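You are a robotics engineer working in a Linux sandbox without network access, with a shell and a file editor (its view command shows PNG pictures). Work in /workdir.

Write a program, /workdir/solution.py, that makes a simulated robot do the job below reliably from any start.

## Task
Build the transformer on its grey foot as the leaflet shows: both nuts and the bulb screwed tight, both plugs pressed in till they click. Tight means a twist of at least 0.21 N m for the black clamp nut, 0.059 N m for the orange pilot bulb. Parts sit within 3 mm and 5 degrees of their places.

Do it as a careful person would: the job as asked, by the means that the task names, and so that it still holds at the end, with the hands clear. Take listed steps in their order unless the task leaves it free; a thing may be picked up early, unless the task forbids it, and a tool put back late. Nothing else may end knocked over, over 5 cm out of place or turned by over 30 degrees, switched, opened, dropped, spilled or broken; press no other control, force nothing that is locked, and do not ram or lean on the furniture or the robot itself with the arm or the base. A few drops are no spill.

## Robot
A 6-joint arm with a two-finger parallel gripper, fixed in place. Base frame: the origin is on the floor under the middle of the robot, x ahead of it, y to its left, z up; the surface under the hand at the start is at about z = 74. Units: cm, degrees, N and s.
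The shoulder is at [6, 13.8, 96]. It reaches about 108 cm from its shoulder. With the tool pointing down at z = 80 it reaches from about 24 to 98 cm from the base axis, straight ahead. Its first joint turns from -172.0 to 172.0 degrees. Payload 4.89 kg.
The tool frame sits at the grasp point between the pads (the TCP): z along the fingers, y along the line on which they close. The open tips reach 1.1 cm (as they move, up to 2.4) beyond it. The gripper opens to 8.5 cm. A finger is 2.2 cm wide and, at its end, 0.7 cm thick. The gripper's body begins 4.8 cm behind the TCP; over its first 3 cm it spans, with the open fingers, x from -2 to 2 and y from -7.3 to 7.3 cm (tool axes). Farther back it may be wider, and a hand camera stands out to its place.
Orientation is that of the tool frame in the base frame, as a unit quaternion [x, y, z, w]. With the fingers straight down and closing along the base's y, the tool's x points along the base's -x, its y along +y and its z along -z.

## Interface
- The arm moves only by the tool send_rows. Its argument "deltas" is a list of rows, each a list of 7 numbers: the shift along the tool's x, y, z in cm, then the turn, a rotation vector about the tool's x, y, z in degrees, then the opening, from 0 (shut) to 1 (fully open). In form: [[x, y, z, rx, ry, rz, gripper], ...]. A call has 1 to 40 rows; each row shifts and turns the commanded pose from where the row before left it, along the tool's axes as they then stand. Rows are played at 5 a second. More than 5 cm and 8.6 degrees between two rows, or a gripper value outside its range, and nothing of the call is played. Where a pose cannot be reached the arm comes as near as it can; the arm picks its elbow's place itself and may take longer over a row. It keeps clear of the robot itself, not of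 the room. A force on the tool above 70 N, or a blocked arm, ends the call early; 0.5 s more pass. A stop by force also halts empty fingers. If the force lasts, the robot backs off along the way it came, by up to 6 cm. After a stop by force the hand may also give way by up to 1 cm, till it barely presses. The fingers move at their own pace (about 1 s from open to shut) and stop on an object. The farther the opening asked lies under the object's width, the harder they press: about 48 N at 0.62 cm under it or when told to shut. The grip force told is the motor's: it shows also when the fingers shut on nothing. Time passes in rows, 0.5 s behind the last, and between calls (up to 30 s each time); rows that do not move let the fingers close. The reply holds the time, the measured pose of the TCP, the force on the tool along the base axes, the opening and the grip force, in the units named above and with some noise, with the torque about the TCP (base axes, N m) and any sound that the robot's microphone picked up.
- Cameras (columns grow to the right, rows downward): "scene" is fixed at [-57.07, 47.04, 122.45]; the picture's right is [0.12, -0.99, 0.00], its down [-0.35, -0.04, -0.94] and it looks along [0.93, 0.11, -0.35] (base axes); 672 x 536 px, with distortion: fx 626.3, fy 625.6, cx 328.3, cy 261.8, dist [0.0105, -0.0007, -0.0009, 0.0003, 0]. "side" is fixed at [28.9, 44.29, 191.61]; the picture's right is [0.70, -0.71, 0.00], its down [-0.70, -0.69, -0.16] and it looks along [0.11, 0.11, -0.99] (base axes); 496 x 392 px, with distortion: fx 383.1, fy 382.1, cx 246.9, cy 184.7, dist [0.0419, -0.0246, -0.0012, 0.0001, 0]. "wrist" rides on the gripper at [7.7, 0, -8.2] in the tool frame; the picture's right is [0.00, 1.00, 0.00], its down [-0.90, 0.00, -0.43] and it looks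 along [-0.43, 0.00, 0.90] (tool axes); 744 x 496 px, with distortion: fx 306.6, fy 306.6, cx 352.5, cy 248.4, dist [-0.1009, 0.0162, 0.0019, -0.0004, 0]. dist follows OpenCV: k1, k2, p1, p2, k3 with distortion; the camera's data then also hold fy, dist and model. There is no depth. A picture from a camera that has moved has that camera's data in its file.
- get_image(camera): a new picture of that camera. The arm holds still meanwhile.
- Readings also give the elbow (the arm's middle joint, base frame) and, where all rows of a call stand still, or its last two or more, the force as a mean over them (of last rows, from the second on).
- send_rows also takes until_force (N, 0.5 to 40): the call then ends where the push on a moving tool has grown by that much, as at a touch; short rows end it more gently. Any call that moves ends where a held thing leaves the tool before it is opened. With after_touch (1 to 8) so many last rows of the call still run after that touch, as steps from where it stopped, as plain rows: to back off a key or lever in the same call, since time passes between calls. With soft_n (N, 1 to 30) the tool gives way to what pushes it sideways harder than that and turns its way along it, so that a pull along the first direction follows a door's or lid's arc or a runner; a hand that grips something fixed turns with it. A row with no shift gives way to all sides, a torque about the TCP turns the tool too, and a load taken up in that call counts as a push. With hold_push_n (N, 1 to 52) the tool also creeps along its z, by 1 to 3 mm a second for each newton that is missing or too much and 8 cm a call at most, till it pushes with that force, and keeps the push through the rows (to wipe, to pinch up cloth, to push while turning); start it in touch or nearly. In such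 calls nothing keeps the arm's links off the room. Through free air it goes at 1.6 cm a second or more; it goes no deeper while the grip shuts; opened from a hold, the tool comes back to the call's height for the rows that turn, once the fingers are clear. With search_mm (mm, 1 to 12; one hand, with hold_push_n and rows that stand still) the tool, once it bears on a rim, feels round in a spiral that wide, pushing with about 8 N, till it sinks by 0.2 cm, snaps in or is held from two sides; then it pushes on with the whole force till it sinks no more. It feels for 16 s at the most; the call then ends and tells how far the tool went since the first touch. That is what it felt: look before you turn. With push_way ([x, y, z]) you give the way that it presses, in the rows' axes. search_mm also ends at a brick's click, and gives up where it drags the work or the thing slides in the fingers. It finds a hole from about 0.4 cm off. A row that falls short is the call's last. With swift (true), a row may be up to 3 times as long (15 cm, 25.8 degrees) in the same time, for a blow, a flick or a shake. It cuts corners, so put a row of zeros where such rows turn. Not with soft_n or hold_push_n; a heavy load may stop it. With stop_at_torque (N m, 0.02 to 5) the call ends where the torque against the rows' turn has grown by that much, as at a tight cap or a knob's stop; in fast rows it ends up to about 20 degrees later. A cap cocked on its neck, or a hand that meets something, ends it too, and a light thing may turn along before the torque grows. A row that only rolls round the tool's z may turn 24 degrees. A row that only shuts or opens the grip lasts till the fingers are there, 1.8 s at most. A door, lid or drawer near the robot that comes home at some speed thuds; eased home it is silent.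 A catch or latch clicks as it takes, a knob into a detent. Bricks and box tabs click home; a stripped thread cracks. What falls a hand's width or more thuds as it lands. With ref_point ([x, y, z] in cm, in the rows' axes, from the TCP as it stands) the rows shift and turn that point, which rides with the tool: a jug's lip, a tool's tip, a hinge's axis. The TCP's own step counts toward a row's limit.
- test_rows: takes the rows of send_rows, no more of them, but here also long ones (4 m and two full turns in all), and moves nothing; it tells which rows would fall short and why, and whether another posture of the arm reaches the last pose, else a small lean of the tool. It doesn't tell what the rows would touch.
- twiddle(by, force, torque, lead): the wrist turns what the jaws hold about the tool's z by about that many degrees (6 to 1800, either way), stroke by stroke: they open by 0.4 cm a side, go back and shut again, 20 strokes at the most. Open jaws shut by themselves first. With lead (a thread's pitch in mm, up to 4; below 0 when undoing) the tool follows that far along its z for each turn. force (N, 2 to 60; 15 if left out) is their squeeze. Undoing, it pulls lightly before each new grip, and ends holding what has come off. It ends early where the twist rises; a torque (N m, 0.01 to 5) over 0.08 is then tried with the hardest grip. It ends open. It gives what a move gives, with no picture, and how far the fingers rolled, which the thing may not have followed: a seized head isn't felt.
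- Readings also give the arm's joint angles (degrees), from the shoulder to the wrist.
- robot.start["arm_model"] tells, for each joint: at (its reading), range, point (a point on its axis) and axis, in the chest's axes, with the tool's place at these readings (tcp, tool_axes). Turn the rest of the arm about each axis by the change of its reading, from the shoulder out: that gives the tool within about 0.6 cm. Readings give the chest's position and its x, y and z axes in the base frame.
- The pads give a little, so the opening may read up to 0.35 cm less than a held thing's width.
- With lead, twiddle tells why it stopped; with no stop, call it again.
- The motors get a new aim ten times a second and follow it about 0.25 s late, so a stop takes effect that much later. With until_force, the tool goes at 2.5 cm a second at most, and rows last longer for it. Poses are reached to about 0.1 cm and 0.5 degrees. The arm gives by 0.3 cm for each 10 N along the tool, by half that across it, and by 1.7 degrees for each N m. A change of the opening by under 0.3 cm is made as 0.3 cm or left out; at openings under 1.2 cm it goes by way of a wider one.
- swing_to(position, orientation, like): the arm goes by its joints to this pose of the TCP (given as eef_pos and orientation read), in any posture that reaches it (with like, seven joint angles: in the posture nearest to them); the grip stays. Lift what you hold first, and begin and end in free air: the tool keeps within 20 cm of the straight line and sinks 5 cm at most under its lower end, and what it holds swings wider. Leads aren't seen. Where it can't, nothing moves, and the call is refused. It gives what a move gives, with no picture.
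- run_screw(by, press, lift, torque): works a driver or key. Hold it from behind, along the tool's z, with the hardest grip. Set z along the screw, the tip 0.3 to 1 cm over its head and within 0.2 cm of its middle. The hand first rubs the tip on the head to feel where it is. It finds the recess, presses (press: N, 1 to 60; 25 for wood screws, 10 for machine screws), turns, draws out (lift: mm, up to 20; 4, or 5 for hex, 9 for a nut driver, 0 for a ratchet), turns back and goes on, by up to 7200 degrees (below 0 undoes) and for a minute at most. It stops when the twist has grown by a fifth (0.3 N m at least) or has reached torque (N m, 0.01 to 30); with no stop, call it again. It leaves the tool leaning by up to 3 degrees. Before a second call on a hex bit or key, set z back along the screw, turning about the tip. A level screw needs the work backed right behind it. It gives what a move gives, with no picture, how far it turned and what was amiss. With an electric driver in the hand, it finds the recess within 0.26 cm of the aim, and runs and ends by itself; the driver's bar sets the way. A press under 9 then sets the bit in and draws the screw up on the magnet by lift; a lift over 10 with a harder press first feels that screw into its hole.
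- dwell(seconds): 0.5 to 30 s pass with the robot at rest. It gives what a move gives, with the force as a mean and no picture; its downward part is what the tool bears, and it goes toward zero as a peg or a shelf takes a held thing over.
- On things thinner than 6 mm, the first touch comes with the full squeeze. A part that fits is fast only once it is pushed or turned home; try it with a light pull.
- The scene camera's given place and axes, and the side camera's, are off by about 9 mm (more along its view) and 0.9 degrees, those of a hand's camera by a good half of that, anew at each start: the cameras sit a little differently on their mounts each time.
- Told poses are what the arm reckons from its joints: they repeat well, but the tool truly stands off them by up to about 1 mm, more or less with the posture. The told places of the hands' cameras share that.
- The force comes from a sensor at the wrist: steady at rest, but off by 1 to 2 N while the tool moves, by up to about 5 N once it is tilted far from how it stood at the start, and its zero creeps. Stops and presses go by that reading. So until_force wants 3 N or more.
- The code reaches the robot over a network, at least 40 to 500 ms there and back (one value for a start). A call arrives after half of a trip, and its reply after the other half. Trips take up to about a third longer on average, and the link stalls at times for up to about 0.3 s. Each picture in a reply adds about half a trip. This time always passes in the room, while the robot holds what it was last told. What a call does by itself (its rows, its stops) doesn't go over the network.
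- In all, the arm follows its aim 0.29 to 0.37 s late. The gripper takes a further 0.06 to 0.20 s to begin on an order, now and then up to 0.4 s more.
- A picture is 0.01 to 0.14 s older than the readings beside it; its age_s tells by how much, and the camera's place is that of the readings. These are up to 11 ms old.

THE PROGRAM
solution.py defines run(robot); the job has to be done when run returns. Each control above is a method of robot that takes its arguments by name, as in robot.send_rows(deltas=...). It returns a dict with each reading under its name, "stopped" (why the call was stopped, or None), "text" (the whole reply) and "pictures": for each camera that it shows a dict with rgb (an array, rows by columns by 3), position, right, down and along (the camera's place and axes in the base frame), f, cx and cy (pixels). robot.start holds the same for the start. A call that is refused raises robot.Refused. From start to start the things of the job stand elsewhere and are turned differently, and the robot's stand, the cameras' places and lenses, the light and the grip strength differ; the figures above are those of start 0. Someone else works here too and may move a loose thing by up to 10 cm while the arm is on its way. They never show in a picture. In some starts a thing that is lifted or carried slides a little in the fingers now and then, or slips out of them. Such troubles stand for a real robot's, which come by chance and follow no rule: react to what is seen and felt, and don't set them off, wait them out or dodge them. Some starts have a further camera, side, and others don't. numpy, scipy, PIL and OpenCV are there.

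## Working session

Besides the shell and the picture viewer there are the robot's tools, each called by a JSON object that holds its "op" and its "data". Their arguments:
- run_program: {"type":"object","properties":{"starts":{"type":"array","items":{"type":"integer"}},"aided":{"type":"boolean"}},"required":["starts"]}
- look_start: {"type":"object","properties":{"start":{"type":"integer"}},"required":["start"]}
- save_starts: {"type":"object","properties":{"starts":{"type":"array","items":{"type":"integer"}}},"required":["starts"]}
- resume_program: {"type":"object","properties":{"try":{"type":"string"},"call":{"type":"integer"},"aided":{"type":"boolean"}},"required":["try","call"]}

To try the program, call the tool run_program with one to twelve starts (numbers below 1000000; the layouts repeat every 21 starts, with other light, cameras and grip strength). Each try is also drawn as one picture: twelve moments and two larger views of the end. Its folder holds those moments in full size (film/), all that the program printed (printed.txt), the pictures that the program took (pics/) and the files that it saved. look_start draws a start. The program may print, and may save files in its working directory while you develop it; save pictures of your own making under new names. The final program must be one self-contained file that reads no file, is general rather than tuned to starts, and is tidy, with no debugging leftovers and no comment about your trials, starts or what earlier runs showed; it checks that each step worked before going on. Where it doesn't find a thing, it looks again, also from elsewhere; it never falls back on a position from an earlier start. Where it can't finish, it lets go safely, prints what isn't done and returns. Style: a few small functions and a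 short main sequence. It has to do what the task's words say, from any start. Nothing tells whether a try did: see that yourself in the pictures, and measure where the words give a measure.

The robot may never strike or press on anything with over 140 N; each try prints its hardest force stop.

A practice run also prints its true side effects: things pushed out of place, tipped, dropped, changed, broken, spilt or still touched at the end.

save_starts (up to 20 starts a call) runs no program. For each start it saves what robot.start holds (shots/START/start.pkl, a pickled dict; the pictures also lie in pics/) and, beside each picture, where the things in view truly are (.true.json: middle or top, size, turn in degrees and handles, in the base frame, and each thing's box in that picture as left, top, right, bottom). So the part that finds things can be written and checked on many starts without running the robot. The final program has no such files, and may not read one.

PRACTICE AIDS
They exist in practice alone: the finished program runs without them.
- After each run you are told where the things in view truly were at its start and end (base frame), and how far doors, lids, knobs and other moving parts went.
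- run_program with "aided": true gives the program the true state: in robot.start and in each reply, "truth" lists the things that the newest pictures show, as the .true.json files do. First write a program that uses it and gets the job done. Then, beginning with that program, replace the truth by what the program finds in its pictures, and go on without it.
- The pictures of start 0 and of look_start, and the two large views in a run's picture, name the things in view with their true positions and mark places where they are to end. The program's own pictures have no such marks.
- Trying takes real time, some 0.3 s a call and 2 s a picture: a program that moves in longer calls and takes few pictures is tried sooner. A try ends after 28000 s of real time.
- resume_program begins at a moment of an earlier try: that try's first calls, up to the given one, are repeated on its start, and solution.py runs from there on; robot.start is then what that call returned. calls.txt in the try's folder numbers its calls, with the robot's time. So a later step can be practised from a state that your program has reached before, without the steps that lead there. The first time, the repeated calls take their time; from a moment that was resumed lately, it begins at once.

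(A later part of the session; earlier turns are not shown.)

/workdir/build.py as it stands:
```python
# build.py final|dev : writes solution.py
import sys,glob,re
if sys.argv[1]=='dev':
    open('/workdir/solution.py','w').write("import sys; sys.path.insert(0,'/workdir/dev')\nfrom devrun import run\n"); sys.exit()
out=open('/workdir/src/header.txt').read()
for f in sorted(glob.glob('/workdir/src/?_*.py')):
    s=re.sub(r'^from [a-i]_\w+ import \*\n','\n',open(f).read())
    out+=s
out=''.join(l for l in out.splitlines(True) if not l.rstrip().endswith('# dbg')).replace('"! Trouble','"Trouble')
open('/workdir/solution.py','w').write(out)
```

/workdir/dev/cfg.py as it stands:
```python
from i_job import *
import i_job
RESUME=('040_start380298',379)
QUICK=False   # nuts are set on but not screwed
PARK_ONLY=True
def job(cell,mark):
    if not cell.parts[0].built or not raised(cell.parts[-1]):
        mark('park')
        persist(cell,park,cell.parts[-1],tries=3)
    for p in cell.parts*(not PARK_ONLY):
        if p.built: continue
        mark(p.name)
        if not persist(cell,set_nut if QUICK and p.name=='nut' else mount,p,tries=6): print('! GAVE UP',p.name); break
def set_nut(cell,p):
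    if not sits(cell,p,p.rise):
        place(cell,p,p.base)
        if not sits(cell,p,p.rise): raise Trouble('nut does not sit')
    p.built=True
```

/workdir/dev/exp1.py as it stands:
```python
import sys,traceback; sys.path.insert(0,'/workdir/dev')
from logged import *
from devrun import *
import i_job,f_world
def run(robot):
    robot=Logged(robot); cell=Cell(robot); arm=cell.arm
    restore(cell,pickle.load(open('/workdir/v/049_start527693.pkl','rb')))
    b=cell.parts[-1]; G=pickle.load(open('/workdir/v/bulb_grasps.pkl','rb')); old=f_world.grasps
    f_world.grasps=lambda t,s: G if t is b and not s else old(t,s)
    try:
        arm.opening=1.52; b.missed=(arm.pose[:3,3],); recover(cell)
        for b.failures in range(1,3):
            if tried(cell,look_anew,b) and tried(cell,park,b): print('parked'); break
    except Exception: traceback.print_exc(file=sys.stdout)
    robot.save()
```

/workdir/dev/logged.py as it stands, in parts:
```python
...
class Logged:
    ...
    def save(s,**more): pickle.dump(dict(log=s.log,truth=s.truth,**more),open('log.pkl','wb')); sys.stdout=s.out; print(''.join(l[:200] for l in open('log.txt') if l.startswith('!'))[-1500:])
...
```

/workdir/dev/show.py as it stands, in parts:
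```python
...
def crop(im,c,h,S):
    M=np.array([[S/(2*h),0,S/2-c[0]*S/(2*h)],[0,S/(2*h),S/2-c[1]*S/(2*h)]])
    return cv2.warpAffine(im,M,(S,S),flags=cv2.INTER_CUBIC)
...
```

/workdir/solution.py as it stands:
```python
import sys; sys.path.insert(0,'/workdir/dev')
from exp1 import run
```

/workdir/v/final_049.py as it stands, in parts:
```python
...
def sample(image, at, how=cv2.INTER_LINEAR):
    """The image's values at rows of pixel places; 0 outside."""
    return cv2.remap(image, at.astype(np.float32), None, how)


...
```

```bash
cd /workdir && cut -c1-200 runs/054_*/log.txt | head -90
```

```text
  #1 123s 2  p=66.11 -35.17 76.82 F=0.2 0.2 0.2 M=0.02 0.07 0.00 w=1.56/0  
  #2 125s 5  p=66.04 -34.98 81.75 F=-0.1 0.1 -0.1 M=0.00 -0.04 -0.03 w=1.56/0  
  #3 126s 3 until_force=25 p=66.02 -34.99 82.80 F=0.3 0.3 0.0 M=-0.04 0.03 -0.02 w=1.56/0  
  #4 127s 2 until_force=10 p=66.01 -34.98 82.79 F=0.2 -0.1 0.1 M=0.02 0.01 -0.02 w=1.56/0  
  #5 128s 3  p=65.61 -35.87 84.42 F=0.3 0.5 0.1 M=-0.07 0.12 -0.01 w=1.56/0  
  #6 pic 0 
  #7 133s 18  p=67.56 -34.76 84.39 F=-0.1 0.3 0.1 M=-0.09 -0.01 -0.01 w=1.56/0  
  #8 pic 1 
locate bulb 0.95 [-5.66 -5.41  0.37]
   glimpse 0.97
  #9 138s dwell seconds=3 p=67.56 -34.77 84.38 F=-0.1 0.5 0.2 M=-0.10 -0.04 -0.01 w=1.56/0  
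  #10 pic 2 
   glimpse 0.98
watch (4.6, array([ 60.6 , -40.31,  74.89])) [-0.32 -0.59  0.  ]
  #11 145s 2  p=67.56 -34.77 84.38 F=-0.1 0.4 0.1 M=-0.07 0.00 -0.02 w=3.44/0  
  #12 150s 18  p=59.98 -41.65 81.47 F=-0.2 -0.5 -0.2 M=0.09 -0.02 -0.04 w=3.44/0  
  #13 pic 3 
   glimpse 0.77
  #14 154s dwell seconds=3 p=59.98 -41.65 81.47 F=-0.2 -0.3 -0.3 M=0.04 -0.04 -0.02 w=3.44/0  
  #15 pic 4 
   glimpse 0.77
watch (4.1, array([ 59.36, -42.49,  74.89])) [-0.28 -0.53  0.  ]
take rolling [0.38 0.  ] lean 23.0 3.4000000000000004 None
  #16 156s 3  p=59.37 -42.57 79.53 F=-0.3 -0.4 -0.3 M=0.03 -0.02 0.01 w=3.44/0  
  #17 158s 3 until_force=8 p=58.87 -43.60 76.81 F=0.1 -0.5 -0.6 M=0.08 0.05 -0.04 w=3.44/0  
  #18 160s 2  p=58.88 -43.60 76.81 F=0.1 -0.4 -0.6 M=0.00 0.05 -0.02 w=1.76/17  
  #19 162s 3 until_force=16 p=58.87 -43.58 79.29 F=0.2 -0.4 0.0 M=0.10 0.00 -0.05 w=1.76/17  
  #20 166s 16  p=40.86 -26.41 79.33 F=0.3 -0.7 -0.1 M=0.05 0.03 0.00 w=1.76/17  
  #21 168s 10 until_force=5 p=40.89 -26.48 76.77 F=-0.5 -0.8 -0.8 M=0.07 -0.09 0.04 w=1.76/17 stopped in row 10: touch 
  #22 170s 2  p=40.89 -26.49 76.78 F=0.0 -0.8 -0.5 M=0.11 0.02 0.01 w=2.04/0  
  #23 174s dwell seconds=4 p=40.89 -26.49 76.78 F=0.0 -0.8 -0.4 M=0.09 -0.02 0.03 w=2.04/0  
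  #24 176s 2  p=40.89 -26.49 76.78 F=0.0 -0.8 -0.4 M=0.09 -0.06 0.04 w=2.56/0  
  #25 178s 5  p=39.90 -24.80 81.39 F=0.2 -0.4 -0.2 M=0.06 0.06 -0.04 w=2.56/0  
  #26 180s 8  p=40.84 -27.96 84.37 F=-0.2 0.2 -0.2 M=0.00 -0.06 -0.02 w=2.56/0  
  #27 pic 5 
  #28 185s 18  p=40.03 -26.05 84.34 F=0.0 -0.1 -0.3 M=0.04 0.00 -0.03 w=2.56/0  
  #29 pic 6 
locate bulb 1.05 [-0.23  0.44  0.08]
   glimpse 0.99
  #30 190s dwell seconds=3 p=40.03 -26.05 84.34 F=-0.0 -0.1 -0.4 M=0.01 -0.01 -0.02 w=2.56/0  
  #31 pic 7 
   glimpse 0.98
watch (4.7, array([ 40.75, -26.3 ,  74.89])) [ 0. -0. -0.]
  #32 197s 2  p=40.03 -26.05 84.34 F=0.0 -0.1 -0.4 M=-0.02 -0.01 -0.03 w=3.36/0  
  #33 202s 22  p=41.73 -26.30 81.83 F=-0.0 0.3 0.1 M=-0.09 0.01 0.02 w=3.36/0  
  #34 pic 8 
take bulb shift [0.05 1.89] [0.84 0.82] lean 8.0 grasp [0.   1.92 1.9 ] [1. 0. 0.] [ 0.   -0.99 -0.13] 3.4 None
  #35 203s 3  p=41.31 -26.41 79.89 F=0.3 0.3 -0.0 M=-0.11 -0.02 0.00 w=3.36/0  
  #36 206s 3 until_force=8 p=41.04 -26.32 76.88 F=0.2 0.7 0.2 M=-0.10 -0.03 0.01 w=3.36/0  
  #37 208s 2  p=41.04 -26.32 76.88 F=0.2 0.8 0.3 M=-0.11 0.02 0.02 w=1.76/16  
  #38 210s 3 until_force=16 p=41.02 -26.29 79.38 F=-0.4 -0.1 -0.1 M=0.01 -0.07 -0.03 w=1.76/16  
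  #39 213s 12  p=41.27 1.20 79.32 F=0.9 0.3 -0.5 M=-0.14 0.03 0.01 w=1.76/16  
  #40 215s 10 until_force=5 p=41.28 1.24 76.84 F=0.3 0.8 0.4 M=-0.12 0.02 0.02 w=1.72/16 stopped in row 9: touch 
  #41 217s 2  p=41.28 1.24 76.87 F=0.0 0.7 0.4 M=-0.10 -0.02 0.01 w=2.04/0  
  #42 221s dwell seconds=4 p=41.28 1.24 76.87 F=0.0 0.6 0.3 M=-0.11 0.02 0.01 w=2.04/0  
  #43 223s 2  p=41.28 1.24 76.87 F=0.1 0.6 0.3 M=-0.11 0.00 0.01 w=2.56/0  
  #44 225s 5  p=41.79 0.98 81.82 F=-0.2 0.7 0.1 M=-0.13 0.00 -0.01 w=2.56/0  
  #45 226s 3  p=42.23 0.63 84.50 F=-0.0 0.1 -0.0 M=0.00 0.00 -0.03 w=2.56/0  
  #46 pic 9 
  #47 230s 14  p=44.97 2.53 83.60 F=-0.2 0.3 -0.1 M=0.02 -0.03 -0.03 w=2.56/0  
  #48 pic 10 
locate bulb 0.97 [ 0.03  0.04 -0.03]
   glimpse 0.89
  #49 235s dwell seconds=3 p=44.97 2.53 83.60 F=-0.2 0.4 -0.3 M=-0.04 -0.09 -0.01 w=2.56/0  
  #50 pic 11 
   glimpse 0.9
watch (4.8, array([41.09,  1.3 , 74.89])) [ 0.   -0.01  0.  ]
  #51 237s 2  p=44.97 2.53 83.60 F=-0.2 0.4 -0.2 M=-0.06 -0.05 0.01 w=3.36/0  
  #52 241s 14  p=46.33 -1.76 79.04 F=0.6 1.3 1.4 M=-0.24 -0.12 0.20 w=3.36/0  
  #53 pic 12 
take bulb shift [0.03 2.7 ] [0.73 0.65] lean 58.0 grasp [0.   1.41 3.54] [1. 0. 0.] [ 0.   -0.5  -0.87] 3.4 board
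  #54 243s 3  p=44.70 -1.01 77.87 F=0.6 1.5 0.7 M=-0.26 -0.16 0.17 w=3.36/0  
  #55 245s 3 until_force=8 p=42.65 0.29 76.40 F=0.7 1.5 1.0 M=-0.24 -0.12 0.19 w=3.36/0  
  #56 247s 2  p=42.64 0.29 76.40 F=0.7 1.4 1.1 M=-0.24 -0.12 0.19 w=1.76/16  
  #57 249s 3 until_force=16 p=42.66 0.32 78.86 F=0.5 1.6 0.7 M=-0.23 -0.11 0.18 w=1.76/16  
  #58 253s 16  p=60.37 -27.08 81.43 F=0.6 -0.7 0.3 M=0.04 -0.01 0.01 w=1.76/16  
  #59 pic 13 
   held [ 0.01 -0.01  0.01] [ 0.02 -0.02 -0.01] 0.66
      base [ 0.03 -0.    0.01] [ 0.11 -0.01 -0.  ] 0.84
  #60 254s 3  p=60.79 -26.52 80.91 F=0.4 -0.7 -0.5 M=0.07 0.01 0.03 w=1.76/16  
  #61 258s 21 until_force=4 p=60.81 -26.54 79.62 F=0.7 -0.9 0.4 M=0.12 0.09 0.02 w=1.76/17 stopped in row 14: touch 
   felt [-0.05 -0.    0.09]
  #62 259s 1  p=60.81 -26.55 80.42 F=0.4 -0.8 -0.5 M=0.08 0.03 -0.01 w=1.76/16  
  #63 260s 3  p=60.38 -26.98 80.36 F=0.3 -0.4 -0.7 M=0.04 0.03 -0.03 w=1.76/16  
  #64 pic 14 
   slid? 0.6 0.79
   held [-0.11  0.01  0.17] [-0.02  0.7   0.01] 0.79
      base [-0.01 -0.03  0.02] [ 0.04 -0.03 -0.05] 0.8
  #65 262s 3  p=60.46 -26.37 81.01 F=-0.0 -0.5 -0.6 M=0.06 -0.03 0.01 w=1.76/17  
  #66 266s 21 until_force=4 p=60.56 -26.40 79.61 F=0.7 -0.4 0.7 M=0.09 0.10 0.00 w=1.76/17 stopped in row 16: touch 
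```

```bash
cd /workdir && sed -i 's/PARK_ONLY=True/PARK_ONLY=False/' dev/cfg.py && python build.py final && cp solution.py v/final_055.py && cp -r src v/src_055 && diff v/final_049.py solution.py; grep -c -E "dbg|open\(|pickle" solution.py; python -c "
import ast;ast.parse(open('solution.py').read())
import random,glob
old={int(d.split('start')[1]) for d in glob.glob('runs/*_start*')}
s=random.SystemRandom().sample(range(100,10**6),12); print(s, [x%21 for x in s], old&set(s))"
```

```text
1365,1367c1365,1370
<     for base, choices in ((target, plans(thing, [thing.pose], seats, thing.lean, obstacles)),
<                           (board, plans(thing, [thing.pose], stands, MOST_LEAN, obstacles)),
<                           (None, detours(thing, spot, seats + stands, obstacles)), (None, fetches(thing, spot, obstacles))):
---
>     kinds = [(target, plans(thing, [thing.pose], seats, thing.lean, obstacles)),
>              (board, plans(thing, [thing.pose], stands, MOST_LEAN, obstacles)),
>              (None, detours(thing, spot, seats + stands, obstacles)), (None, fetches(thing, spot, obstacles))]
>     if thing.moving and ROOM.distance(apply(inv(cell.leaflet.pose), thing.middle)) < 8:
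>         del kinds[:-1]      # it is about to roll out of reach: no time for long plans
>     for base, choices in kinds:
1788,1789c1791,1792
<     """After a failure, looks at what may have changed."""
<     if thing.failures:
---
>     """After a failure, looks at what may have changed; but a part that was missed once may be rolling away, and comes first."""
>     if thing.failures > bool(thing.missed):
0
[86999, 51440, 47109, 533728, 110277, 785229, 417612, 374809, 990893, 640639, 706171, 1161] [17, 11, 6, 13, 6, 18, 6, 1, 8, 13, 4, 6] set()
```

{"op": "run_program", "data": {"starts": [86999,51440,47109,533728,110277,785229,417612,374809,990893,640639,706171,1161]}}

```text
start 86999: the program ran to its end; ended at 1416 s after 511 calls; force stops 1, the hardest at 70 N; side effects: none; picture: runs/055_start86999/film.png
truly, at the start (base frame, cm): transformer foot middle [33.2, 58.6, 81.3], turned 99.0 degrees; iron core middle [-14.5, 58.3, 75.0], turned 124.0 degrees; blue coil middle [9.0, 84.8, 76.6], turned -62.0 degrees; red coil middle [46.5, 37.9, 76.6], turned 125.0 degrees; iron yoke middle [13.6, 39.0, 75.5], turned 113.0 degrees; rubber saddle middle [-3.2, 58.2, 75.6], turned -8.0 degrees; clamp bar middle [2.3, 68.8, 76.2], turned 9.0 degrees; black clamp nut middle [66.3, 84.5, 74.8], turned 69.0 degrees; black clamp nut middle [79.9, 72.2, 75.0], turned 19.0 degrees; yellow link plug middle [60.5, 43.7, 75.8], turned -173.0 degrees; white bulb holder middle [49.7, 56.3, 74.9], turned -111.0 degrees; orange pilot bulb middle [57.9, 65.8, 75.8], turned 44.0 degrees; transformer leaflet middle [38.0, 83.1, 87.3], turned 0.0 degrees; left transformer parts board middle [4.1, 56.9, 74.8], turned 9.0 degrees
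truly, at the end (base frame, cm): transformer foot middle [33.1, 58.5, 81.3], turned 99.0 degrees; iron core middle [32.1, 58.4, 79.7], turned 99.0 degrees; blue coil middle [34.7, 55.2, 80.4], turned 99.0 degrees; red coil middle [33.5, 62.2, 80.4], turned 99.0 degrees; iron yoke middle [32.1, 58.3, 84.6], turned 99.0 degrees; rubber saddle middle [32.1, 58.3, 85.5], turned -81.0 degrees; clamp bar middle [32.1, 58.4, 86.7], turned 99.0 degrees; black clamp nut middle [33.4, 50.2, 88.0], turned 93.0 degrees; black clamp nut middle [30.9, 66.4, 88.0], turned 21.0 degrees; yellow link plug middle [37.7, 55.7, 79.8], turned -81.0 degrees; white bulb holder middle [36.5, 62.6, 80.3], turned -81.0 degrees; orange pilot bulb middle [36.5, 62.6, 83.2], turned -53.0 degrees; transformer leaflet middle [38.0, 83.1, 87.3], turned 0.0 degrees; left transformer parts board middle [4.1, 56.9, 74.8], turned 9.0 degrees
Trouble: the core does not go in.
The transformer is built.

start 51440: the program ran to its end; ended at 1256 s after 433 calls; force stops 0; side effects: none; picture: runs/055_start51440/film.png
truly, at the start (base frame, cm): transformer foot middle [35.8, 57.5, 81.3], turned -68.0 degrees; iron core middle [6.9, 45.2, 78.8], turned -3.0 degrees; blue coil middle [-9.8, 39.3, 77.1], turned 38.0 degrees; red coil middle [63.5, 63.8, 77.5], turned 116.0 degrees; iron yoke middle [26.4, 37.1, 75.0], turned 158.0 degrees; rubber saddle middle [16.2, 54.1, 75.2], turned 37.0 degrees; clamp bar middle [2.7, 69.6, 76.2], turned -1.0 degrees; black clamp nut middle [81.7, 48.3, 75.7], turned -16.0 degrees; black clamp nut middle [73.5, 60.7, 75.7], turned -151.0 degrees; yellow link plug middle [78.1, 46.5, 75.8], turned 21.0 degrees; white bulb holder middle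 [69.9, 50.9, 75.8], turned -151.0 degrees; orange pilot bulb middle [74.1, 78.2, 74.9], turned 77.0 degrees
truly, at the end (base frame, cm): transformer foot middle [35.8, 57.5, 81.3], turned -68.0 degrees; iron core middle [36.7, 57.9, 79.7], turned 113.0 degrees; blue coil middle [33.6, 60.4, 80.4], turned -68.0 degrees; red coil middle [36.2, 53.9, 80.4], turned -68.0 degrees; iron yoke middle [36.7, 58.0, 84.6], turned -67.0 degrees; rubber saddle middle [36.8, 57.9, 85.5], turned 112.0 degrees; clamp bar middle [36.7, 57.8, 86.7], turned 112.0 degrees; black clamp nut middle [33.6, 65.5, 88.0], turned 57.0 degrees; black clamp nut middle [39.9, 50.3, 88.0], turned -155.0 degrees; yellow link plug middle [30.8, 59.2, 79.8], turned 112.0 degrees; white bulb holder middle [33.4, 52.7, 80.3], turned 112.0 degrees; orange pilot bulb middle [33.4, 52.7, 83.2], turned 25.0 degrees
The transformer is built.

start 47109: the program ran to its end; ended at 1160 s after 413 calls; force stops 0; side effects: none; picture: runs/055_start47109/film.png
truly, at the start (base frame, cm): transformer foot middle [40.1, 60.5, 81.3], turned -3.0 degrees; iron core middle [29.6, 42.4, 77.9], turned -54.0 degrees; blue coil middle [-4.0, 40.0, 77.2], turned -30.0 degrees; red coil middle [54.3, 32.2, 76.6], turned -29.0 degrees; iron yoke middle [15.8, 55.4, 75.9], turned -6.0 degrees; rubber saddle middle [17.2, 69.2, 75.2], turned 80.0 degrees; clamp bar middle [4.3, 71.1, 76.2], turned 10.0 degrees; black clamp nut middle [68.8, 58.7, 75.7], turned -39.0 degrees; black clamp nut middle [94.2, 54.4, 75.7], turned 81.0 degrees; yellow link plug middle [45.3, 45.9, 74.9], turned -171.0 degrees; white bulb holder middle [70.4, 50.3, 75.8], turned 98.0 degrees; orange pilot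 bulb middle [56.8, 55.0, 74.9], turned 153.0 degrees
truly, at the end (base frame, cm): transformer foot middle [40.1, 60.5, 81.3], turned -3.0 degrees; iron core middle [40.1, 61.6, 79.7], turned 177.0 degrees; blue coil middle [36.5, 59.8, 80.4], turned -4.0 degrees; red coil middle [43.5, 59.4, 80.4], turned -4.0 degrees; iron yoke middle [40.0, 61.6, 84.6], turned -3.0 degrees; rubber saddle middle [40.0, 61.6, 85.5], turned -4.0 degrees; clamp bar middle [40.1, 61.5, 86.7], turned -3.0 degrees; black clamp nut middle [31.9, 62.0, 88.0], turned -89.0 degrees; black clamp nut middle [48.3, 61.1, 88.0], turned 26.0 degrees; yellow link plug middle [36.3, 56.8, 79.8], turned 176.0 degrees; white bulb holder middle [43.3, 56.4, 80.3], turned 176.0 degrees; orange pilot bulb middle [43.4, 56.5, 83.2], turned -109.0 degrees
The transformer is built.

start 533728: the program ran to its end; ended at 1272 s after 410 calls; force stops 0; side effects: none; picture: runs/055_start533728/film.png
truly, at the start (base frame, cm): transformer foot middle [59.6, 45.5, 81.3], turned -126.0 degrees; iron core middle [50.6, 84.9, 77.9], turned 94.0 degrees; blue coil middle [19.2, 64.5, 77.5], turned -89.0 degrees; red coil middle [54.6, 23.1, 76.6], turned -21.0 degrees; iron yoke middle [35.5, 45.3, 75.0], turned -141.0 degrees; rubber saddle middle [21.0, 51.4, 75.2], turned -174.0 degrees; clamp bar middle [42.2, 72.4, 76.2], turned -45.0 degrees; black clamp nut middle [74.7, 34.5, 75.7], turned -106.0 degrees; black clamp nut middle [75.0, 41.8, 74.8], turned -40.0 degrees; yellow link plug middle [85.9, 8.7, 75.8], turned -28.0 degrees; white bulb holder middle [85.0, 31.3, 75.8], turned 136.0 degrees; orange pilot bulb middle [92.0, 23.7, 75.8], turned -111.0 degrees
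truly, at the end (base frame, cm): transformer foot middle [59.6, 45.5, 81.3], turned -127.0 degrees; iron core middle [60.4, 44.9, 79.7], turned -127.0 degrees; blue coil middle [60.9, 48.9, 80.4], turned -127.0 degrees; red coil middle [56.7, 43.2, 80.4], turned -127.0 degrees; iron yoke middle [60.4, 44.9, 84.6], turned -126.0 degrees; rubber saddle middle [60.3, 44.9, 85.5], turned -126.0 degrees; clamp bar middle [60.4, 44.9, 86.7], turned -127.0 degrees; black clamp nut middle [65.2, 51.5, 88.0], turned -91.0 degrees; black clamp nut middle [55.5, 38.3, 88.0], turned 8.0 degrees; yellow link plug middle [58.5, 50.8, 79.8], turned 53.0 degrees; white bulb holder middle [54.3, 45.0, 80.3], turned 53.0 degrees; orange pilot bulb middle [54.3, 45.0, 83.2], turned 68.0 degrees
The transformer is built.

start 110277: the program ran to its end; ended at 1222 s after 423 calls; force stops 0; side effects: none; picture: runs/055_start110277/film.png
truly, at the start (base frame, cm): transformer foot middle [40.1, 60.5, 81.3], turned -3.0 degrees; iron core middle [29.6, 42.4, 77.9], turned -54.0 degrees; blue coil middle [-4.0, 40.0, 77.2], turned -30.0 degrees; red coil middle [54.3, 32.2, 76.6], turned -29.0 degrees; iron yoke middle [15.8, 55.4, 75.9], turned -6.0 degrees; rubber saddle middle [17.2, 69.1, 75.2], turned 80.0 degrees; clamp bar middle [4.3, 71.1, 76.2], turned 10.0 degrees; black clamp nut middle [68.8, 58.7, 75.7], turned -39.0 degrees; black clamp nut middle [94.2, 54.4, 75.7], turned 81.0 degrees; yellow link plug middle [45.3, 45.9, 74.9], turned -171.0 degrees; white bulb holder middle [70.4, 50.3, 75.8], turned 98.0 degrees; orange pilot bulb middle [56.8, 55.0, 74.9], turned 153.0 degrees; left transformer parts board middle [6.3, 59.2, 74.8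], turned 10.0 degrees
truly, at the end (base frame, cm): transformer foot middle [40.1, 60.5, 81.3], turned -3.0 degrees; iron core middle [40.2, 61.5, 79.7], turned 177.0 degrees; blue coil middle [36.5, 59.8, 80.4], turned -4.0 degrees; red coil middle [43.6, 59.4, 80.4], turned -4.0 degrees; iron yoke middle [40.2, 61.6, 84.6], turned -3.0 degrees; rubber saddle middle [40.2, 61.5, 85.5], turned -3.0 degrees; clamp bar middle [40.1, 61.5, 86.7], turned -3.0 degrees; black clamp nut middle [32.0, 62.0, 88.0], turned -22.0 degrees; black clamp nut middle [48.3, 61.0, 88.0], turned 89.0 degrees; yellow link plug middle [36.3, 56.8, 79.8], turned 176.0 degrees; white bulb holder middle [43.4, 56.4, 80.3], turned 176.0 degrees; orange pilot bulb middle [43.4, 56.4, 83.2], turned -106.0 degrees; left transformer parts board middle [6.3, 59.2, 74.8], turned 10.0 degrees
The transformer is built.

start 785229: the program ran to its end; ended at 1231 s after 427 calls; force stops 0; side effects: none; picture: runs/055_start785229/film.png
truly, at the start (base frame, cm): transformer foot middle [70.4, 11.0, 81.3], turned -176.0 degrees; iron core middle [56.6, 33.6, 78.8], turned -51.0 degrees; blue coil middle [96.3, 40.0, 76.6], turned 52.0 degrees; red coil middle [48.9, -40.8, 77.2], turned -79.0 degrees; iron yoke middle [57.0, 44.9, 75.9], turned -144.0 degrees; rubber saddle middle [41.7, 13.1, 74.7], turned -168.0 degrees; clamp bar middle [73.2, 47.5, 76.2], turned -59.0 degrees; black clamp nut middle [73.8, -39.1, 75.7], turned 157.0 degrees; black clamp nut middle [68.1, -7.1, 74.8], turned -12.0 degrees; yellow link plug middle [77.8, -44.8, 74.9], turned 161.0 degrees; white bulb holder middle [75.5, -13.7, 74.9], turned 104.0 degrees; orange pilot bulb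 middle [60.6, -28.6, 75.8], turned -86.0 degrees; right transformer parts board middle [66.6, -28.8, 75.2], turned -88.0 degrees
truly, at the end (base frame, cm): transformer foot middle [70.3, 11.0, 81.3], turned -176.0 degrees; iron core middle [70.4, 10.0, 79.7], turned 4.0 degrees; blue coil middle [73.8, 12.2, 80.4], turned -176.0 degrees; red coil middle [66.8, 11.7, 80.4], turned -176.0 degrees; iron yoke middle [70.4, 10.0, 84.6], turned -176.0 degrees; rubber saddle middle [70.4, 10.0, 85.5], turned -176.0 degrees; clamp bar middle [70.4, 10.1, 86.7], turned 4.0 degrees; black clamp nut middle [62.2, 9.4, 88.0], turned -136.0 degrees; black clamp nut middle [78.6, 10.6, 88.0], turned 7.0 degrees; yellow link plug middle [73.6, 15.2, 79.8], turned 4.0 degrees; white bulb holder middle [66.5, 14.7, 80.3], turned 4.0 degrees; orange pilot bulb middle [66.5, 14.6, 83.2], turned 166.0 degrees; right transformer parts board middle [66.2, -28.0, 75.2], turned -88.0 degrees
The transformer is built.

start 417612: the program ran to its end; ended at 1213 s after 416 calls; force stops 0; side effects: none; picture: runs/055_start417612/film.png
truly, at the start (base frame, cm): transformer foot middle [40.1, 60.5, 81.3], turned -3.0 degrees; iron core middle [29.6, 42.4, 77.9], turned -54.0 degrees; blue coil middle [-4.0, 40.0, 77.2], turned -30.0 degrees; red coil middle [54.3, 32.2, 76.6], turned -29.0 degrees; iron yoke middle [15.8, 55.4, 75.9], turned -6.0 degrees; rubber saddle middle [17.2, 69.1, 75.2], turned 80.0 degrees; clamp bar middle [4.3, 71.1, 76.2], turned 10.0 degrees; black clamp nut middle [68.8, 58.7, 75.7], turned -39.0 degrees; black clamp nut middle [94.2, 54.4, 75.7], turned 81.0 degrees; yellow link plug middle [45.3, 45.9, 74.9], turned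 -171.0 degrees; white bulb holder middle [70.4, 50.3, 75.8], turned 98.0 degrees; orange pilot bulb middle [56.8, 55.0, 74.9], turned 153.0 degrees; left transformer parts board middle [6.3, 59.2, 74.8], turned 10.0 degrees; transformer leaflet middle [44.1, 81.6, 87.3], turned 1.0 degrees
truly, at the end (base frame, cm): transformer foot middle [40.1, 60.5, 81.3], turned -3.0 degrees; iron core middle [40.2, 61.5, 79.7], turned 177.0 degrees; blue coil middle [36.5, 59.7, 80.4], turned -4.0 degrees; red coil middle [43.5, 59.4, 80.4], turned -5.0 degrees; iron yoke middle [40.2, 61.6, 84.6], turned -4.0 degrees; rubber saddle middle [40.1, 61.6, 85.5], turned -4.0 degrees; clamp bar middle [40.2, 61.6, 86.7], turned -3.0 degrees; black clamp nut middle [32.0, 62.0, 88.0], turned -25.0 degrees; black clamp nut middle [48.3, 61.1, 88.0], turned 93.0 degrees; yellow link plug middle [36.4, 56.7, 79.8], turned 176.0 degrees; white bulb holder middle [43.3, 56.4, 80.3], turned 175.0 degrees; orange pilot bulb middle [43.3, 56.4, 83.2], turned -140.0 degrees; left transformer parts board middle [6.3, 59.2, 74.8], turned 10.0 degrees; transformer leaflet middle [44.1, 81.6, 87.3], turned 1.0 degrees
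The transformer is built.

start 374809: the program ran to its end; ended at 1295 s after 422 calls; force stops 1, the hardest at 70 N; side effects: none; picture: runs/055_start374809/film.png
truly, at the start (base frame, cm): transformer foot middle [64.6, -7.0, 81.3], turned 104.0 degrees; iron core middle [86.0, 20.7, 77.9], turned -164.0 degrees; blue coil middle [58.5, 18.7, 77.5], turned -118.0 degrees; red coil middle [53.5, -30.9, 77.5], turned -27.0 degrees; iron yoke middle [49.0, 20.3, 75.9], turned -83.0 degrees; rubber saddle middle [43.5, 40.2, 74.7], turned -67.0 degrees; clamp bar middle [74.0, 31.4, 76.2], turned -75.0 degrees; black clamp nut middle [47.8, -55.1, 75.7], turned 154.0 degrees; black clamp nut middle [75.7, -40.0, 75.7], turned -83.0 degrees; yellow link plug middle [71.4, -56.2, 74.9], turned -82.0 degrees; white bulb holder middle [56.8, -60.6, 74.9], turned -131.0 degrees; orange pilot bulb middle [61.3, -51.3, 75.8], turned 129.0 degrees; left transformer parts board middle [62.4, 28.3, 74.8], turned -75.0 degrees
truly, at the end (base frame, cm): transformer foot middle [64.6, -7.0, 81.3], turned 104.0 degrees; iron core middle [63.6, -7.3, 79.7], turned 104.0 degrees; blue coil middle [66.3, -10.2, 80.4], turned 104.0 degrees; red coil middle [64.6, -3.4, 80.4], turned 102.0 degrees; iron yoke middle [63.6, -7.2, 84.6], turned 104.0 degrees; rubber saddle middle [63.6, -7.2, 85.5], turned 104.0 degrees; clamp bar middle [63.7, -7.3, 86.7], turned -76.0 degrees; black clamp nut middle [61.6, 0.7, 88.0], turned -168.0 degrees; black clamp nut middle [65.6, -15.2, 88.0], turned -136.0 degrees; yellow link plug middle [69.3, -9.5, 79.8], turned 104.0 degrees; white bulb holder middle [67.6, -2.8, 80.3], turned -78.0 degrees; orange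 pilot bulb middle [67.6, -2.8, 83.2], turned -154.0 degrees; left transformer parts board middle [62.4, 28.3, 74.8], turned -75.0 degrees
The transformer is built.

start 990893: the program ran to its end; ended at 1241 s after 442 calls; force stops 0; side effects: none; picture: runs/055_start990893/film.png
truly, at the start (base frame, cm): transformer foot middle [64.4, -10.9, 81.3], turned -93.0 degrees; iron core middle [52.2, -10.5, 77.9], turned 83.0 degrees; blue coil middle [36.8, 1.9, 76.6], turned -76.0 degrees; red coil middle [83.1, -38.7, 76.6], turned -2.0 degrees; iron yoke middle [67.0, 13.0, 75.4], turned 178.0 degrees; rubber saddle middle [38.7, 32.5, 75.2], turned -180.0 degrees; clamp bar middle [69.9, 28.5, 76.2], turned -79.0 degrees; black clamp nut middle [66.8, -30.2, 75.7], turned -28.0 degrees; black clamp nut middle [65.6, -47.2, 75.7], turned 153.0 degrees; yellow link plug middle [43.3, -46.4, 75.8], turned 69.0 degrees; white bulb holder middle [74.2, -47.1, 75.8], turned -179.0 degrees; orange pilot bulb middle [65.0, -59.8, 74.9], turned 97.0 degrees; left transformer parts board middle [58.1, 26.3, 74.8], turned -79.0 degrees; transformer leaflet middle [88.1, -8.0, 87.3], turned -90.0 degrees
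truly, at the end (base frame, cm): transformer foot middle [64.4, -10.8, 81.3], turned -93.0 degrees; iron core middle [65.4, -10.9, 79.7], turned 87.0 degrees; blue coil middle [63.6, -7.4, 80.4], turned -92.0 degrees; red coil middle [63.2, -14.2, 80.4], turned -96.0 degrees; iron yoke middle [65.4, -10.9, 84.6], turned 87.0 degrees; rubber saddle middle [65.4, -11.0, 85.5], turned 88.0 degrees; clamp bar middle [65.4, -10.8, 86.7], turned 87.0 degrees; black clamp nut middle [65.8, -2.7, 88.0], turned -92.0 degrees; black clamp nut middle [64.9, -19.1, 88.0], turned 88.0 degrees; yellow link plug middle [60.6, -7.3, 79.8], turned 88.0 degrees; white bulb holder middle [60.2, -14.0, 80.3], turned 84.0 degrees; orange pilot bulb middle [60.2, -13.9, 83.2], turned -160.0 degrees; left transformer parts board middle [58.1, 26.3, 74.8], turned -79.0 degrees; transformer leaflet middle [88.1, -8.0, 87.3], turned -90.0 degrees
Trouble: the saddle has slipped in the fingers.
The transformer is built.

start 640639: the program ran to its end; ended at 1292 s after 450 calls; force stops 1, the hardest at 70 N; side effects: none; picture: runs/055_start640639/film.png
truly, at the start (base frame, cm): transformer foot middle [59.6, 45.5, 81.3], turned -126.0 degrees; iron core middle [50.6, 84.9, 77.9], turned 94.0 degrees; blue coil middle [19.2, 64.5, 77.5], turned -89.0 degrees; red coil middle [54.6, 23.1, 76.6], turned -21.0 degrees; iron yoke middle [35.5, 45.3, 75.0], turned -141.0 degrees; rubber saddle middle [21.0, 51.4, 75.2], turned -174.0 degrees; clamp bar middle [42.2, 72.4, 76.2], turned -45.0 degrees; black clamp nut middle [74.7, 34.5, 75.7], turned -106.0 degrees; black clamp nut middle [75.0, 41.8, 74.8], turned -40.0 degrees; yellow link plug middle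 [85.9, 8.7, 75.8], turned -28.0 degrees; white bulb holder middle [85.0, 31.3, 75.8], turned 136.0 degrees; orange pilot bulb middle [92.0, 23.7, 75.8], turned -111.0 degrees
truly, at the end (base frame, cm): transformer foot middle [59.6, 45.5, 81.3], turned -126.0 degrees; iron core middle [60.4, 44.9, 79.7], turned -126.0 degrees; blue coil middle [60.9, 48.9, 80.4], turned -128.0 degrees; red coil middle [56.7, 43.2, 80.4], turned -127.0 degrees; iron yoke middle [60.4, 44.9, 84.6], turned -126.0 degrees; rubber saddle middle [60.3, 44.8, 85.5], turned -126.0 degrees; clamp bar middle [60.4, 44.9, 86.7], turned -126.0 degrees; black clamp nut middle [55.5, 38.3, 88.0], turned -91.0 degrees; black clamp nut middle [65.3, 51.5, 88.0], turned -2.0 degrees; yellow link plug middle [58.5, 50.8, 79.8], turned 52.0 degrees; white bulb holder middle [54.3, 45.1, 80.3], turned 53.0 degrees; orange pilot bulb middle [54.3, 45.1, 83.2], turned -177.0 degrees
Trouble: the saddle has slipped in the fingers.
The transformer is built.

start 706171: the program ran to its end; ended at 1411 s after 491 calls; force stops 0; side effects: none; picture: runs/055_start706171/film.png
truly, at the start (base frame, cm): transformer foot middle [48.0, 57.8, 81.3], turned 0.0 degrees; iron core middle [15.4, 44.5, 78.8], turned 119.0 degrees; blue coil middle [27.5, 57.8, 77.1], turned -165.0 degrees; red coil middle [84.9, 66.9, 77.5], turned -153.0 degrees; iron yoke middle [3.7, 51.8, 75.9], turned 158.0 degrees; rubber saddle middle [34.4, 40.7, 74.7], turned -115.0 degrees; clamp bar middle [10.5, 70.5, 76.2], turned 9.0 degrees; black clamp nut middle [49.7, 44.7, 74.8], turned 156.0 degrees; black clamp nut middle [64.4, 61.6, 74.8], turned 54.0 degrees; yellow link plug middle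 [65.5, 52.8, 74.9], turned 95.0 degrees; white bulb holder middle [94.5, 56.0, 75.8], turned 158.0 degrees; orange pilot bulb middle [70.6, 54.4, 75.8], turned 72.0 degrees; left transformer parts board middle [12.3, 58.6, 74.8], turned 9.0 degrees; blue t-shirt middle [-26.5, 35.7, 78.4], its own corners (two of the hem, then the upper outer ends) [[-27.7, 42.7, 74.1], [-27.3, 21.6, 74.9], [-32.7, 30.4, 74.1], [-31.6, 34.2, 74.1]], the middle of its top edge [-33.8, 28.7, 74.1], 14% lying open
truly, at the end (base frame, cm): transformer foot middle [48.0, 57.8, 81.3], turned 0.0 degrees; iron core middle [48.0, 58.8, 79.7], turned 0.0 degrees; blue coil middle [44.5, 56.8, 80.4], turned 0.0 degrees; red coil middle [51.5, 56.8, 80.4], turned -2.0 degrees; iron yoke middle [48.0, 58.8, 84.6], turned -1.0 degrees; rubber saddle middle [48.0, 58.8, 85.5], turned 180.0 degrees; clamp bar middle [48.0, 58.8, 86.7], turned 0.0 degrees; black clamp nut middle [56.2, 58.8, 88.0], turned 127.0 degrees; black clamp nut middle [39.8, 58.8, 88.0], turned 28.0 degrees; yellow link plug middle [44.6, 53.8, 79.8], turned -180.0 degrees; white bulb holder middle [51.4, 53.8, 80.3], turned 178.0 degrees; orange pilot bulb middle [51.4, 53.8, 83.2], turned -120.0 degrees; left transformer parts board middle [12.3, 58.6, 74.8], turned 9.0 degrees; blue t-shirt middle [-26.5, 35.7, 78.4], its own corners (two of the hem, then the upper outer ends) [[-27.7, 42.7, 74.1], [-27.3, 21.6, 74.9], [-32.7, 30.4, 74.1], [-31.6, 34.2, 74.1]], the middle of its top edge [-33.8, 28.7, 74.1], 14% lying open
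Trouble: the saddle does not come along.
Trouble: the nut does not come along.
The transformer is built.

start 1161: the program ran to its end; ended at 1193 s after 413 calls; force stops 1, the hardest at 70 N; side effects: none; picture: runs/055_start1161/film.png
truly, at the start (base frame, cm): transformer foot middle [40.1, 60.5, 81.3], turned -3.0 degrees; iron core middle [29.6, 42.4, 77.9], turned -54.0 degrees; blue coil middle [-4.0, 40.0, 77.2], turned -30.0 degrees; red coil middle [54.3, 32.2, 76.6], turned -29.0 degrees; iron yoke middle [15.8, 55.4, 75.9], turned -6.0 degrees; rubber saddle middle [17.2, 69.1, 75.2], turned 80.0 degrees; clamp bar middle [4.3, 71.1, 76.2], turned 10.0 degrees; black clamp nut middle [68.8, 58.7, 75.7], turned -39.0 degrees; black clamp nut middle [94.2, 54.4, 75.7], turned 81.0 degrees; yellow link plug middle [45.3, 45.9, 74.9], turned -171.0 degrees; white bulb holder middle [70.4, 50.3, 75.8], turned 98.0 degrees; orange pilot bulb middle [56.8, 55.0, 74.9], turned 153.0 degrees; left transformer parts board middle [6.3, 59.2, 74.8], turned 10.0 degrees; blue t-shirt middle [-31.5, 35.7, 78.4], its own corners (two of the hem, then the upper outer ends) [[-32.7, 42.7, 74.1], [-32.3, 21.6, 74.9], [-37.7, 30.4, 74.1], [-36.6, 34.2, 74.1]], the middle of its top edge [-38.8, 28.7, 74.1], 14% lying open
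truly, at the end (base frame, cm): transformer foot middle [40.1, 60.5, 81.3], turned -3.0 degrees; iron core middle [40.2, 61.5, 79.7], turned 177.0 degrees; blue coil middle [36.6, 59.7, 80.4], turned -2.0 degrees; red coil middle [43.5, 59.4, 80.4], turned -5.0 degrees; iron yoke middle [40.2, 61.6, 84.6], turned -3.0 degrees; rubber saddle middle [40.2, 61.6, 85.5], turned -3.0 degrees; clamp bar middle [40.1, 61.5, 86.7], turned -3.0 degrees; black clamp nut middle [48.3, 61.1, 88.0], turned -82.0 degrees; black clamp nut middle [32.0, 62.0, 88.0], turned 32.0 degrees; yellow link plug middle [36.5, 56.7, 79.8], turned 178.0 degrees; white bulb holder middle [43.3, 56.4, 80.3], turned 175.0 degrees; orange pilot bulb middle [43.3, 56.3, 83.2], turned -120.0 degrees; left transformer parts board middle [6.3, 59.2, 74.8], turned 10.0 degrees; blue t-shirt middle [-31.5, 35.7, 78.4], its own corners (two of the hem, then the upper outer ends) [[-32.7, 42.7, 74.1], [-32.3, 21.6, 74.9], [-37.7, 30.4, 74.1], [-36.6, 34.2, 74.1]], the middle of its top edge [-38.8, 28.7, 74.1], 14% lying open
The transformer is built.
```

```bash
cd /workdir && cmp solution.py v/final_055.py && echo "solution.py is the tried build" && cat > dev/check055.py <<'EOF'
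import numpy as np
# foot, core, blue, red, yoke, saddle, bar, nut, nut, plug, holder, bulb : x y z yaw
R={86999:"33.1 58.5 81.3 99;32.1 58.4 79.7 99;34.7 55.2 80.4 99;33.5 62.2 80.4 99;32.1 58.3 84.6 99;32.1 58.3 85.5 -81;32.1 58.4 86.7 99;33.4 50.2 88 93;30.9 66.4 88 21;37.7 55.7 79.8 -81;36.5 62.6 80.3 -81;36.5 62.6 83.2 -53",
51440:"35.8 57.5 81.3 -68;36.7 57.9 79.7 113;33.6 60.4 80.4 -68;36.2 53.9 80.4 -68;36.7 58 84.6 -67;36.8 57.9 85.5 112;36.7 57.8 86.7 112;33.6 65.5 88 57;39.9 50.3 88 -155;30.8 59.2 79.8 112;33.4 52.7 80.3 112;33.4 52.7 83.2 25",
47109:"40.1 60.5 81.3 -3;40.1 61.6 79.7 177;36.5 59.8 80.4 -4;43.5 59.4 80.4 -4;40 61.6 84.6 -3;40 61.6 85.5 -4;40.1 61.5 86.7 -3;31.9 62 88 -89;48.3 61.1 88 26;36.3 56.8 79.8 176;43.3 56.4 80.3 176;43.4 56.5 83.2 -109",
533728:"59.6 45.5 81.3 -127;60.4 44.9 79.7 -127;60.9 48.9 80.4 -127;56.7 43.2 80.4 -127;60.4 44.9 84.6 -126;60.3 44.9 85.5 -126;60.4 44.9 86.7 -127;65.2 51.5 88 -91;55.5 38.3 88 8;58.5 50.8 79.8 53;54.3 45 80.3 53;54.3 45 83.2 68",
110277:"40.1 60.5 81.3 -3;40.2 61.5 79.7 177;36.5 59.8 80.4 -4;43.6 59.4 80.4 -4;40.2 61.6 84.6 -3;40.2 61.5 85.5 -3;40.1 61.5 86.7 -3;32 62 88 -22;48.3 61 88 89;36.3 56.8 79.8 176;43.4 56.4 80.3 176;43.4 56.4 83.2 -106",
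785229:"70.3 11 81.3 -176;70.4 10 79.7 4;73.8 12.2 80.4 -176;66.8 11.7 80.4 -176;70.4 10 84.6 -176;70.4 10 85.5 -176;70.4 10.1 86.7 4;62.2 9.4 88 -136;78.6 10.6 88 7;73.6 15.2 79.8 4;66.5 14.7 80.3 4;66.5 14.6 83.2 166",
417612:"40.1 60.5 81.3 -3;40.2 61.5 79.7 177;36.5 59.7 80.4 -4;43.5 59.4 80.4 -5;40.2 61.6 84.6 -4;40.1 61.6 85.5 -4;40.2 61.6 86.7 -3;32 62 88 -25;48.3 61.1 88 93;36.4 56.7 79.8 176;43.3 56.4 80.3 175;43.3 56.4 83.2 -140",
374809:"64.6 -7 81.3 104;63.6 -7.3 79.7 104;66.3 -10.2 80.4 104;64.6 -3.4 80.4 102;63.6 -7.2 84.6 104;63.6 -7.2 85.5 104;63.7 -7.3 86.7 -76;61.6 0.7 88 -168;65.6 -15.2 88 -136;69.3 -9.5 79.8 104;67.6 -2.8 80.3 -78;67.6 -2.8 83.2 -154",
990893:"64.4 -10.8 81.3 -93;65.4 -10.9 79.7 87;63.6 -7.4 80.4 -92;63.2 -14.2 80.4 -96;65.4 -10.9 84.6 87;65.4 -11 85.5 88;65.4 -10.8 86.7 87;65.8 -2.7 88 -92;64.9 -19.1 88 88;60.6 -7.3 79.8 88;60.2 -14 80.3 84;60.2 -13.9 83.2 -160",
640639:"59.6 45.5 81.3 -126;60.4 44.9 79.7 -126;60.9 48.9 80.4 -128;56.7 43.2 80.4 -127;60.4 44.9 84.6 -126;60.3 44.8 85.5 -126;60.4 44.9 86.7 -126;55.5 38.3 88 -91;65.3 51.5 88 -2;58.5 50.8 79.8 52;54.3 45.1 80.3 53;54.3 45.1 83.2 -177",
706171:"48 57.8 81.3 0;48 58.8 79.7 0;44.5 56.8 80.4 0;51.5 56.8 80.4 -2;48 58.8 84.6 -1;48 58.8 85.5 180;48 58.8 86.7 0;56.2 58.8 88 127;39.8 58.8 88 28;44.6 53.8 79.8 -180;51.4 53.8 80.3 178;51.4 53.8 83.2 -120",
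1161:"40.1 60.5 81.3 -3;40.2 61.5 79.7 177;36.6 59.7 80.4 -2;43.5 59.4 80.4 -5;40.2 61.6 84.6 -3;40.2 61.6 85.5 -3;40.1 61.5 86.7 -3;48.3 61.1 88 -82;32 62 88 32;36.5 56.7 79.8 178;43.3 56.4 80.3 175;43.3 56.3 83.2 -120"}
N="core blue red yoke saddle bar nut nut plug holder bulb".split()
W=np.array([(0,1,79.7),(-3.5,-.95,80.4),(3.5,-.95,80.4),(0,1,84.6),(0,1,85.5),(0,1,86.7),(-8.2,1,88),(8.2,1,88),(-3.5,-4,79.8),(3.5,-4,80.3),(3.5,-4,83.2)])
for s,t in R.items():
    a=np.array([r.split() for r in t.split(';')],float); f,p=a[0],a[1:]; c,n=np.cos(np.radians(f[3])),np.sin(np.radians(f[3]))
    l=np.c_[(p[:,:2]-f[:2])@np.array([[c,-n],[n,c]]),p[:,2]]
    if l[6,0]>0: l[[6,7]]=l[[7,6]]
    d=np.linalg.norm(l-W,axis=1); y=np.abs((p[:,3]-f[3]+90)%180-90); y[[6,7,10]]=0
    print(s,'worst %.1f mm (%s), %.0f deg (%s)'%(10*d.max(),N[d.argmax()],y.max(),N[y.argmax()]))
EOF
python dev/check055.py; for s in 86999 374809 640639 1161; do echo $s; grep -v -E "send_rows$|get_image$|dwell$|twiddle$" runs/055_start$s/calls.txt | head; done; ls runs/055_start1161/film
```

```text
solution.py is the tried build
86999 worst 1.1 mm (blue), 0 deg (core)
51440 worst 1.3 mm (yoke), 1 deg (core)
47109 worst 1.8 mm (yoke), 1 deg (blue)
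533728 worst 1.4 mm (nut), 1 deg (yoke)
110277 worst 1.5 mm (plug), 1 deg (blue)
785229 worst 1.5 mm (bulb), 0 deg (core)
417612 worst 1.2 mm (holder), 2 deg (red)
374809 worst 1.7 mm (holder), 2 deg (red)
990893 worst 2.0 mm (plug), 3 deg (red)
640639 worst 1.6 mm (saddle), 2 deg (blue)
706171 worst 1.0 mm (plug), 2 deg (red)
1161 worst 1.2 mm (holder), 2 deg (red)
86999
374809
640639
1161
00_0s.png
01_30s.png
02_54s.png
03_125s.png
04_170s.png
05_220s.png
06_275s.png
07_345s.png
08_428s.png
09_798s.png
10_984s.png
11_1193s.png
```

```bash
cd /workdir && python - <<'EOF'
from PIL import Image,ImageDraw
import glob
S=[86999,51440,47109,533728,110277,785229,417612,374809,990893,640639,706171,1161]
out=Image.new('RGB',(4*400,3*320))
for i,s in enumerate(S):
    fs=sorted((f for f in glob.glob(f'runs/055_start{s}/pics/*_wrist.png')),key=lambda f:int(f.split('/')[-1].split('_')[0]))
    im=Image.open(fs[-1]).convert('RGB').crop((130,0,630,400)).resize((400,320)); ImageDraw.Draw(im).text((5,5),str(s),fill=(255,255,0))
    out.paste(im,(i%4*400,i//4*320))
out.save('v/ends055.png')
EOF
```

```text
(no output)
```

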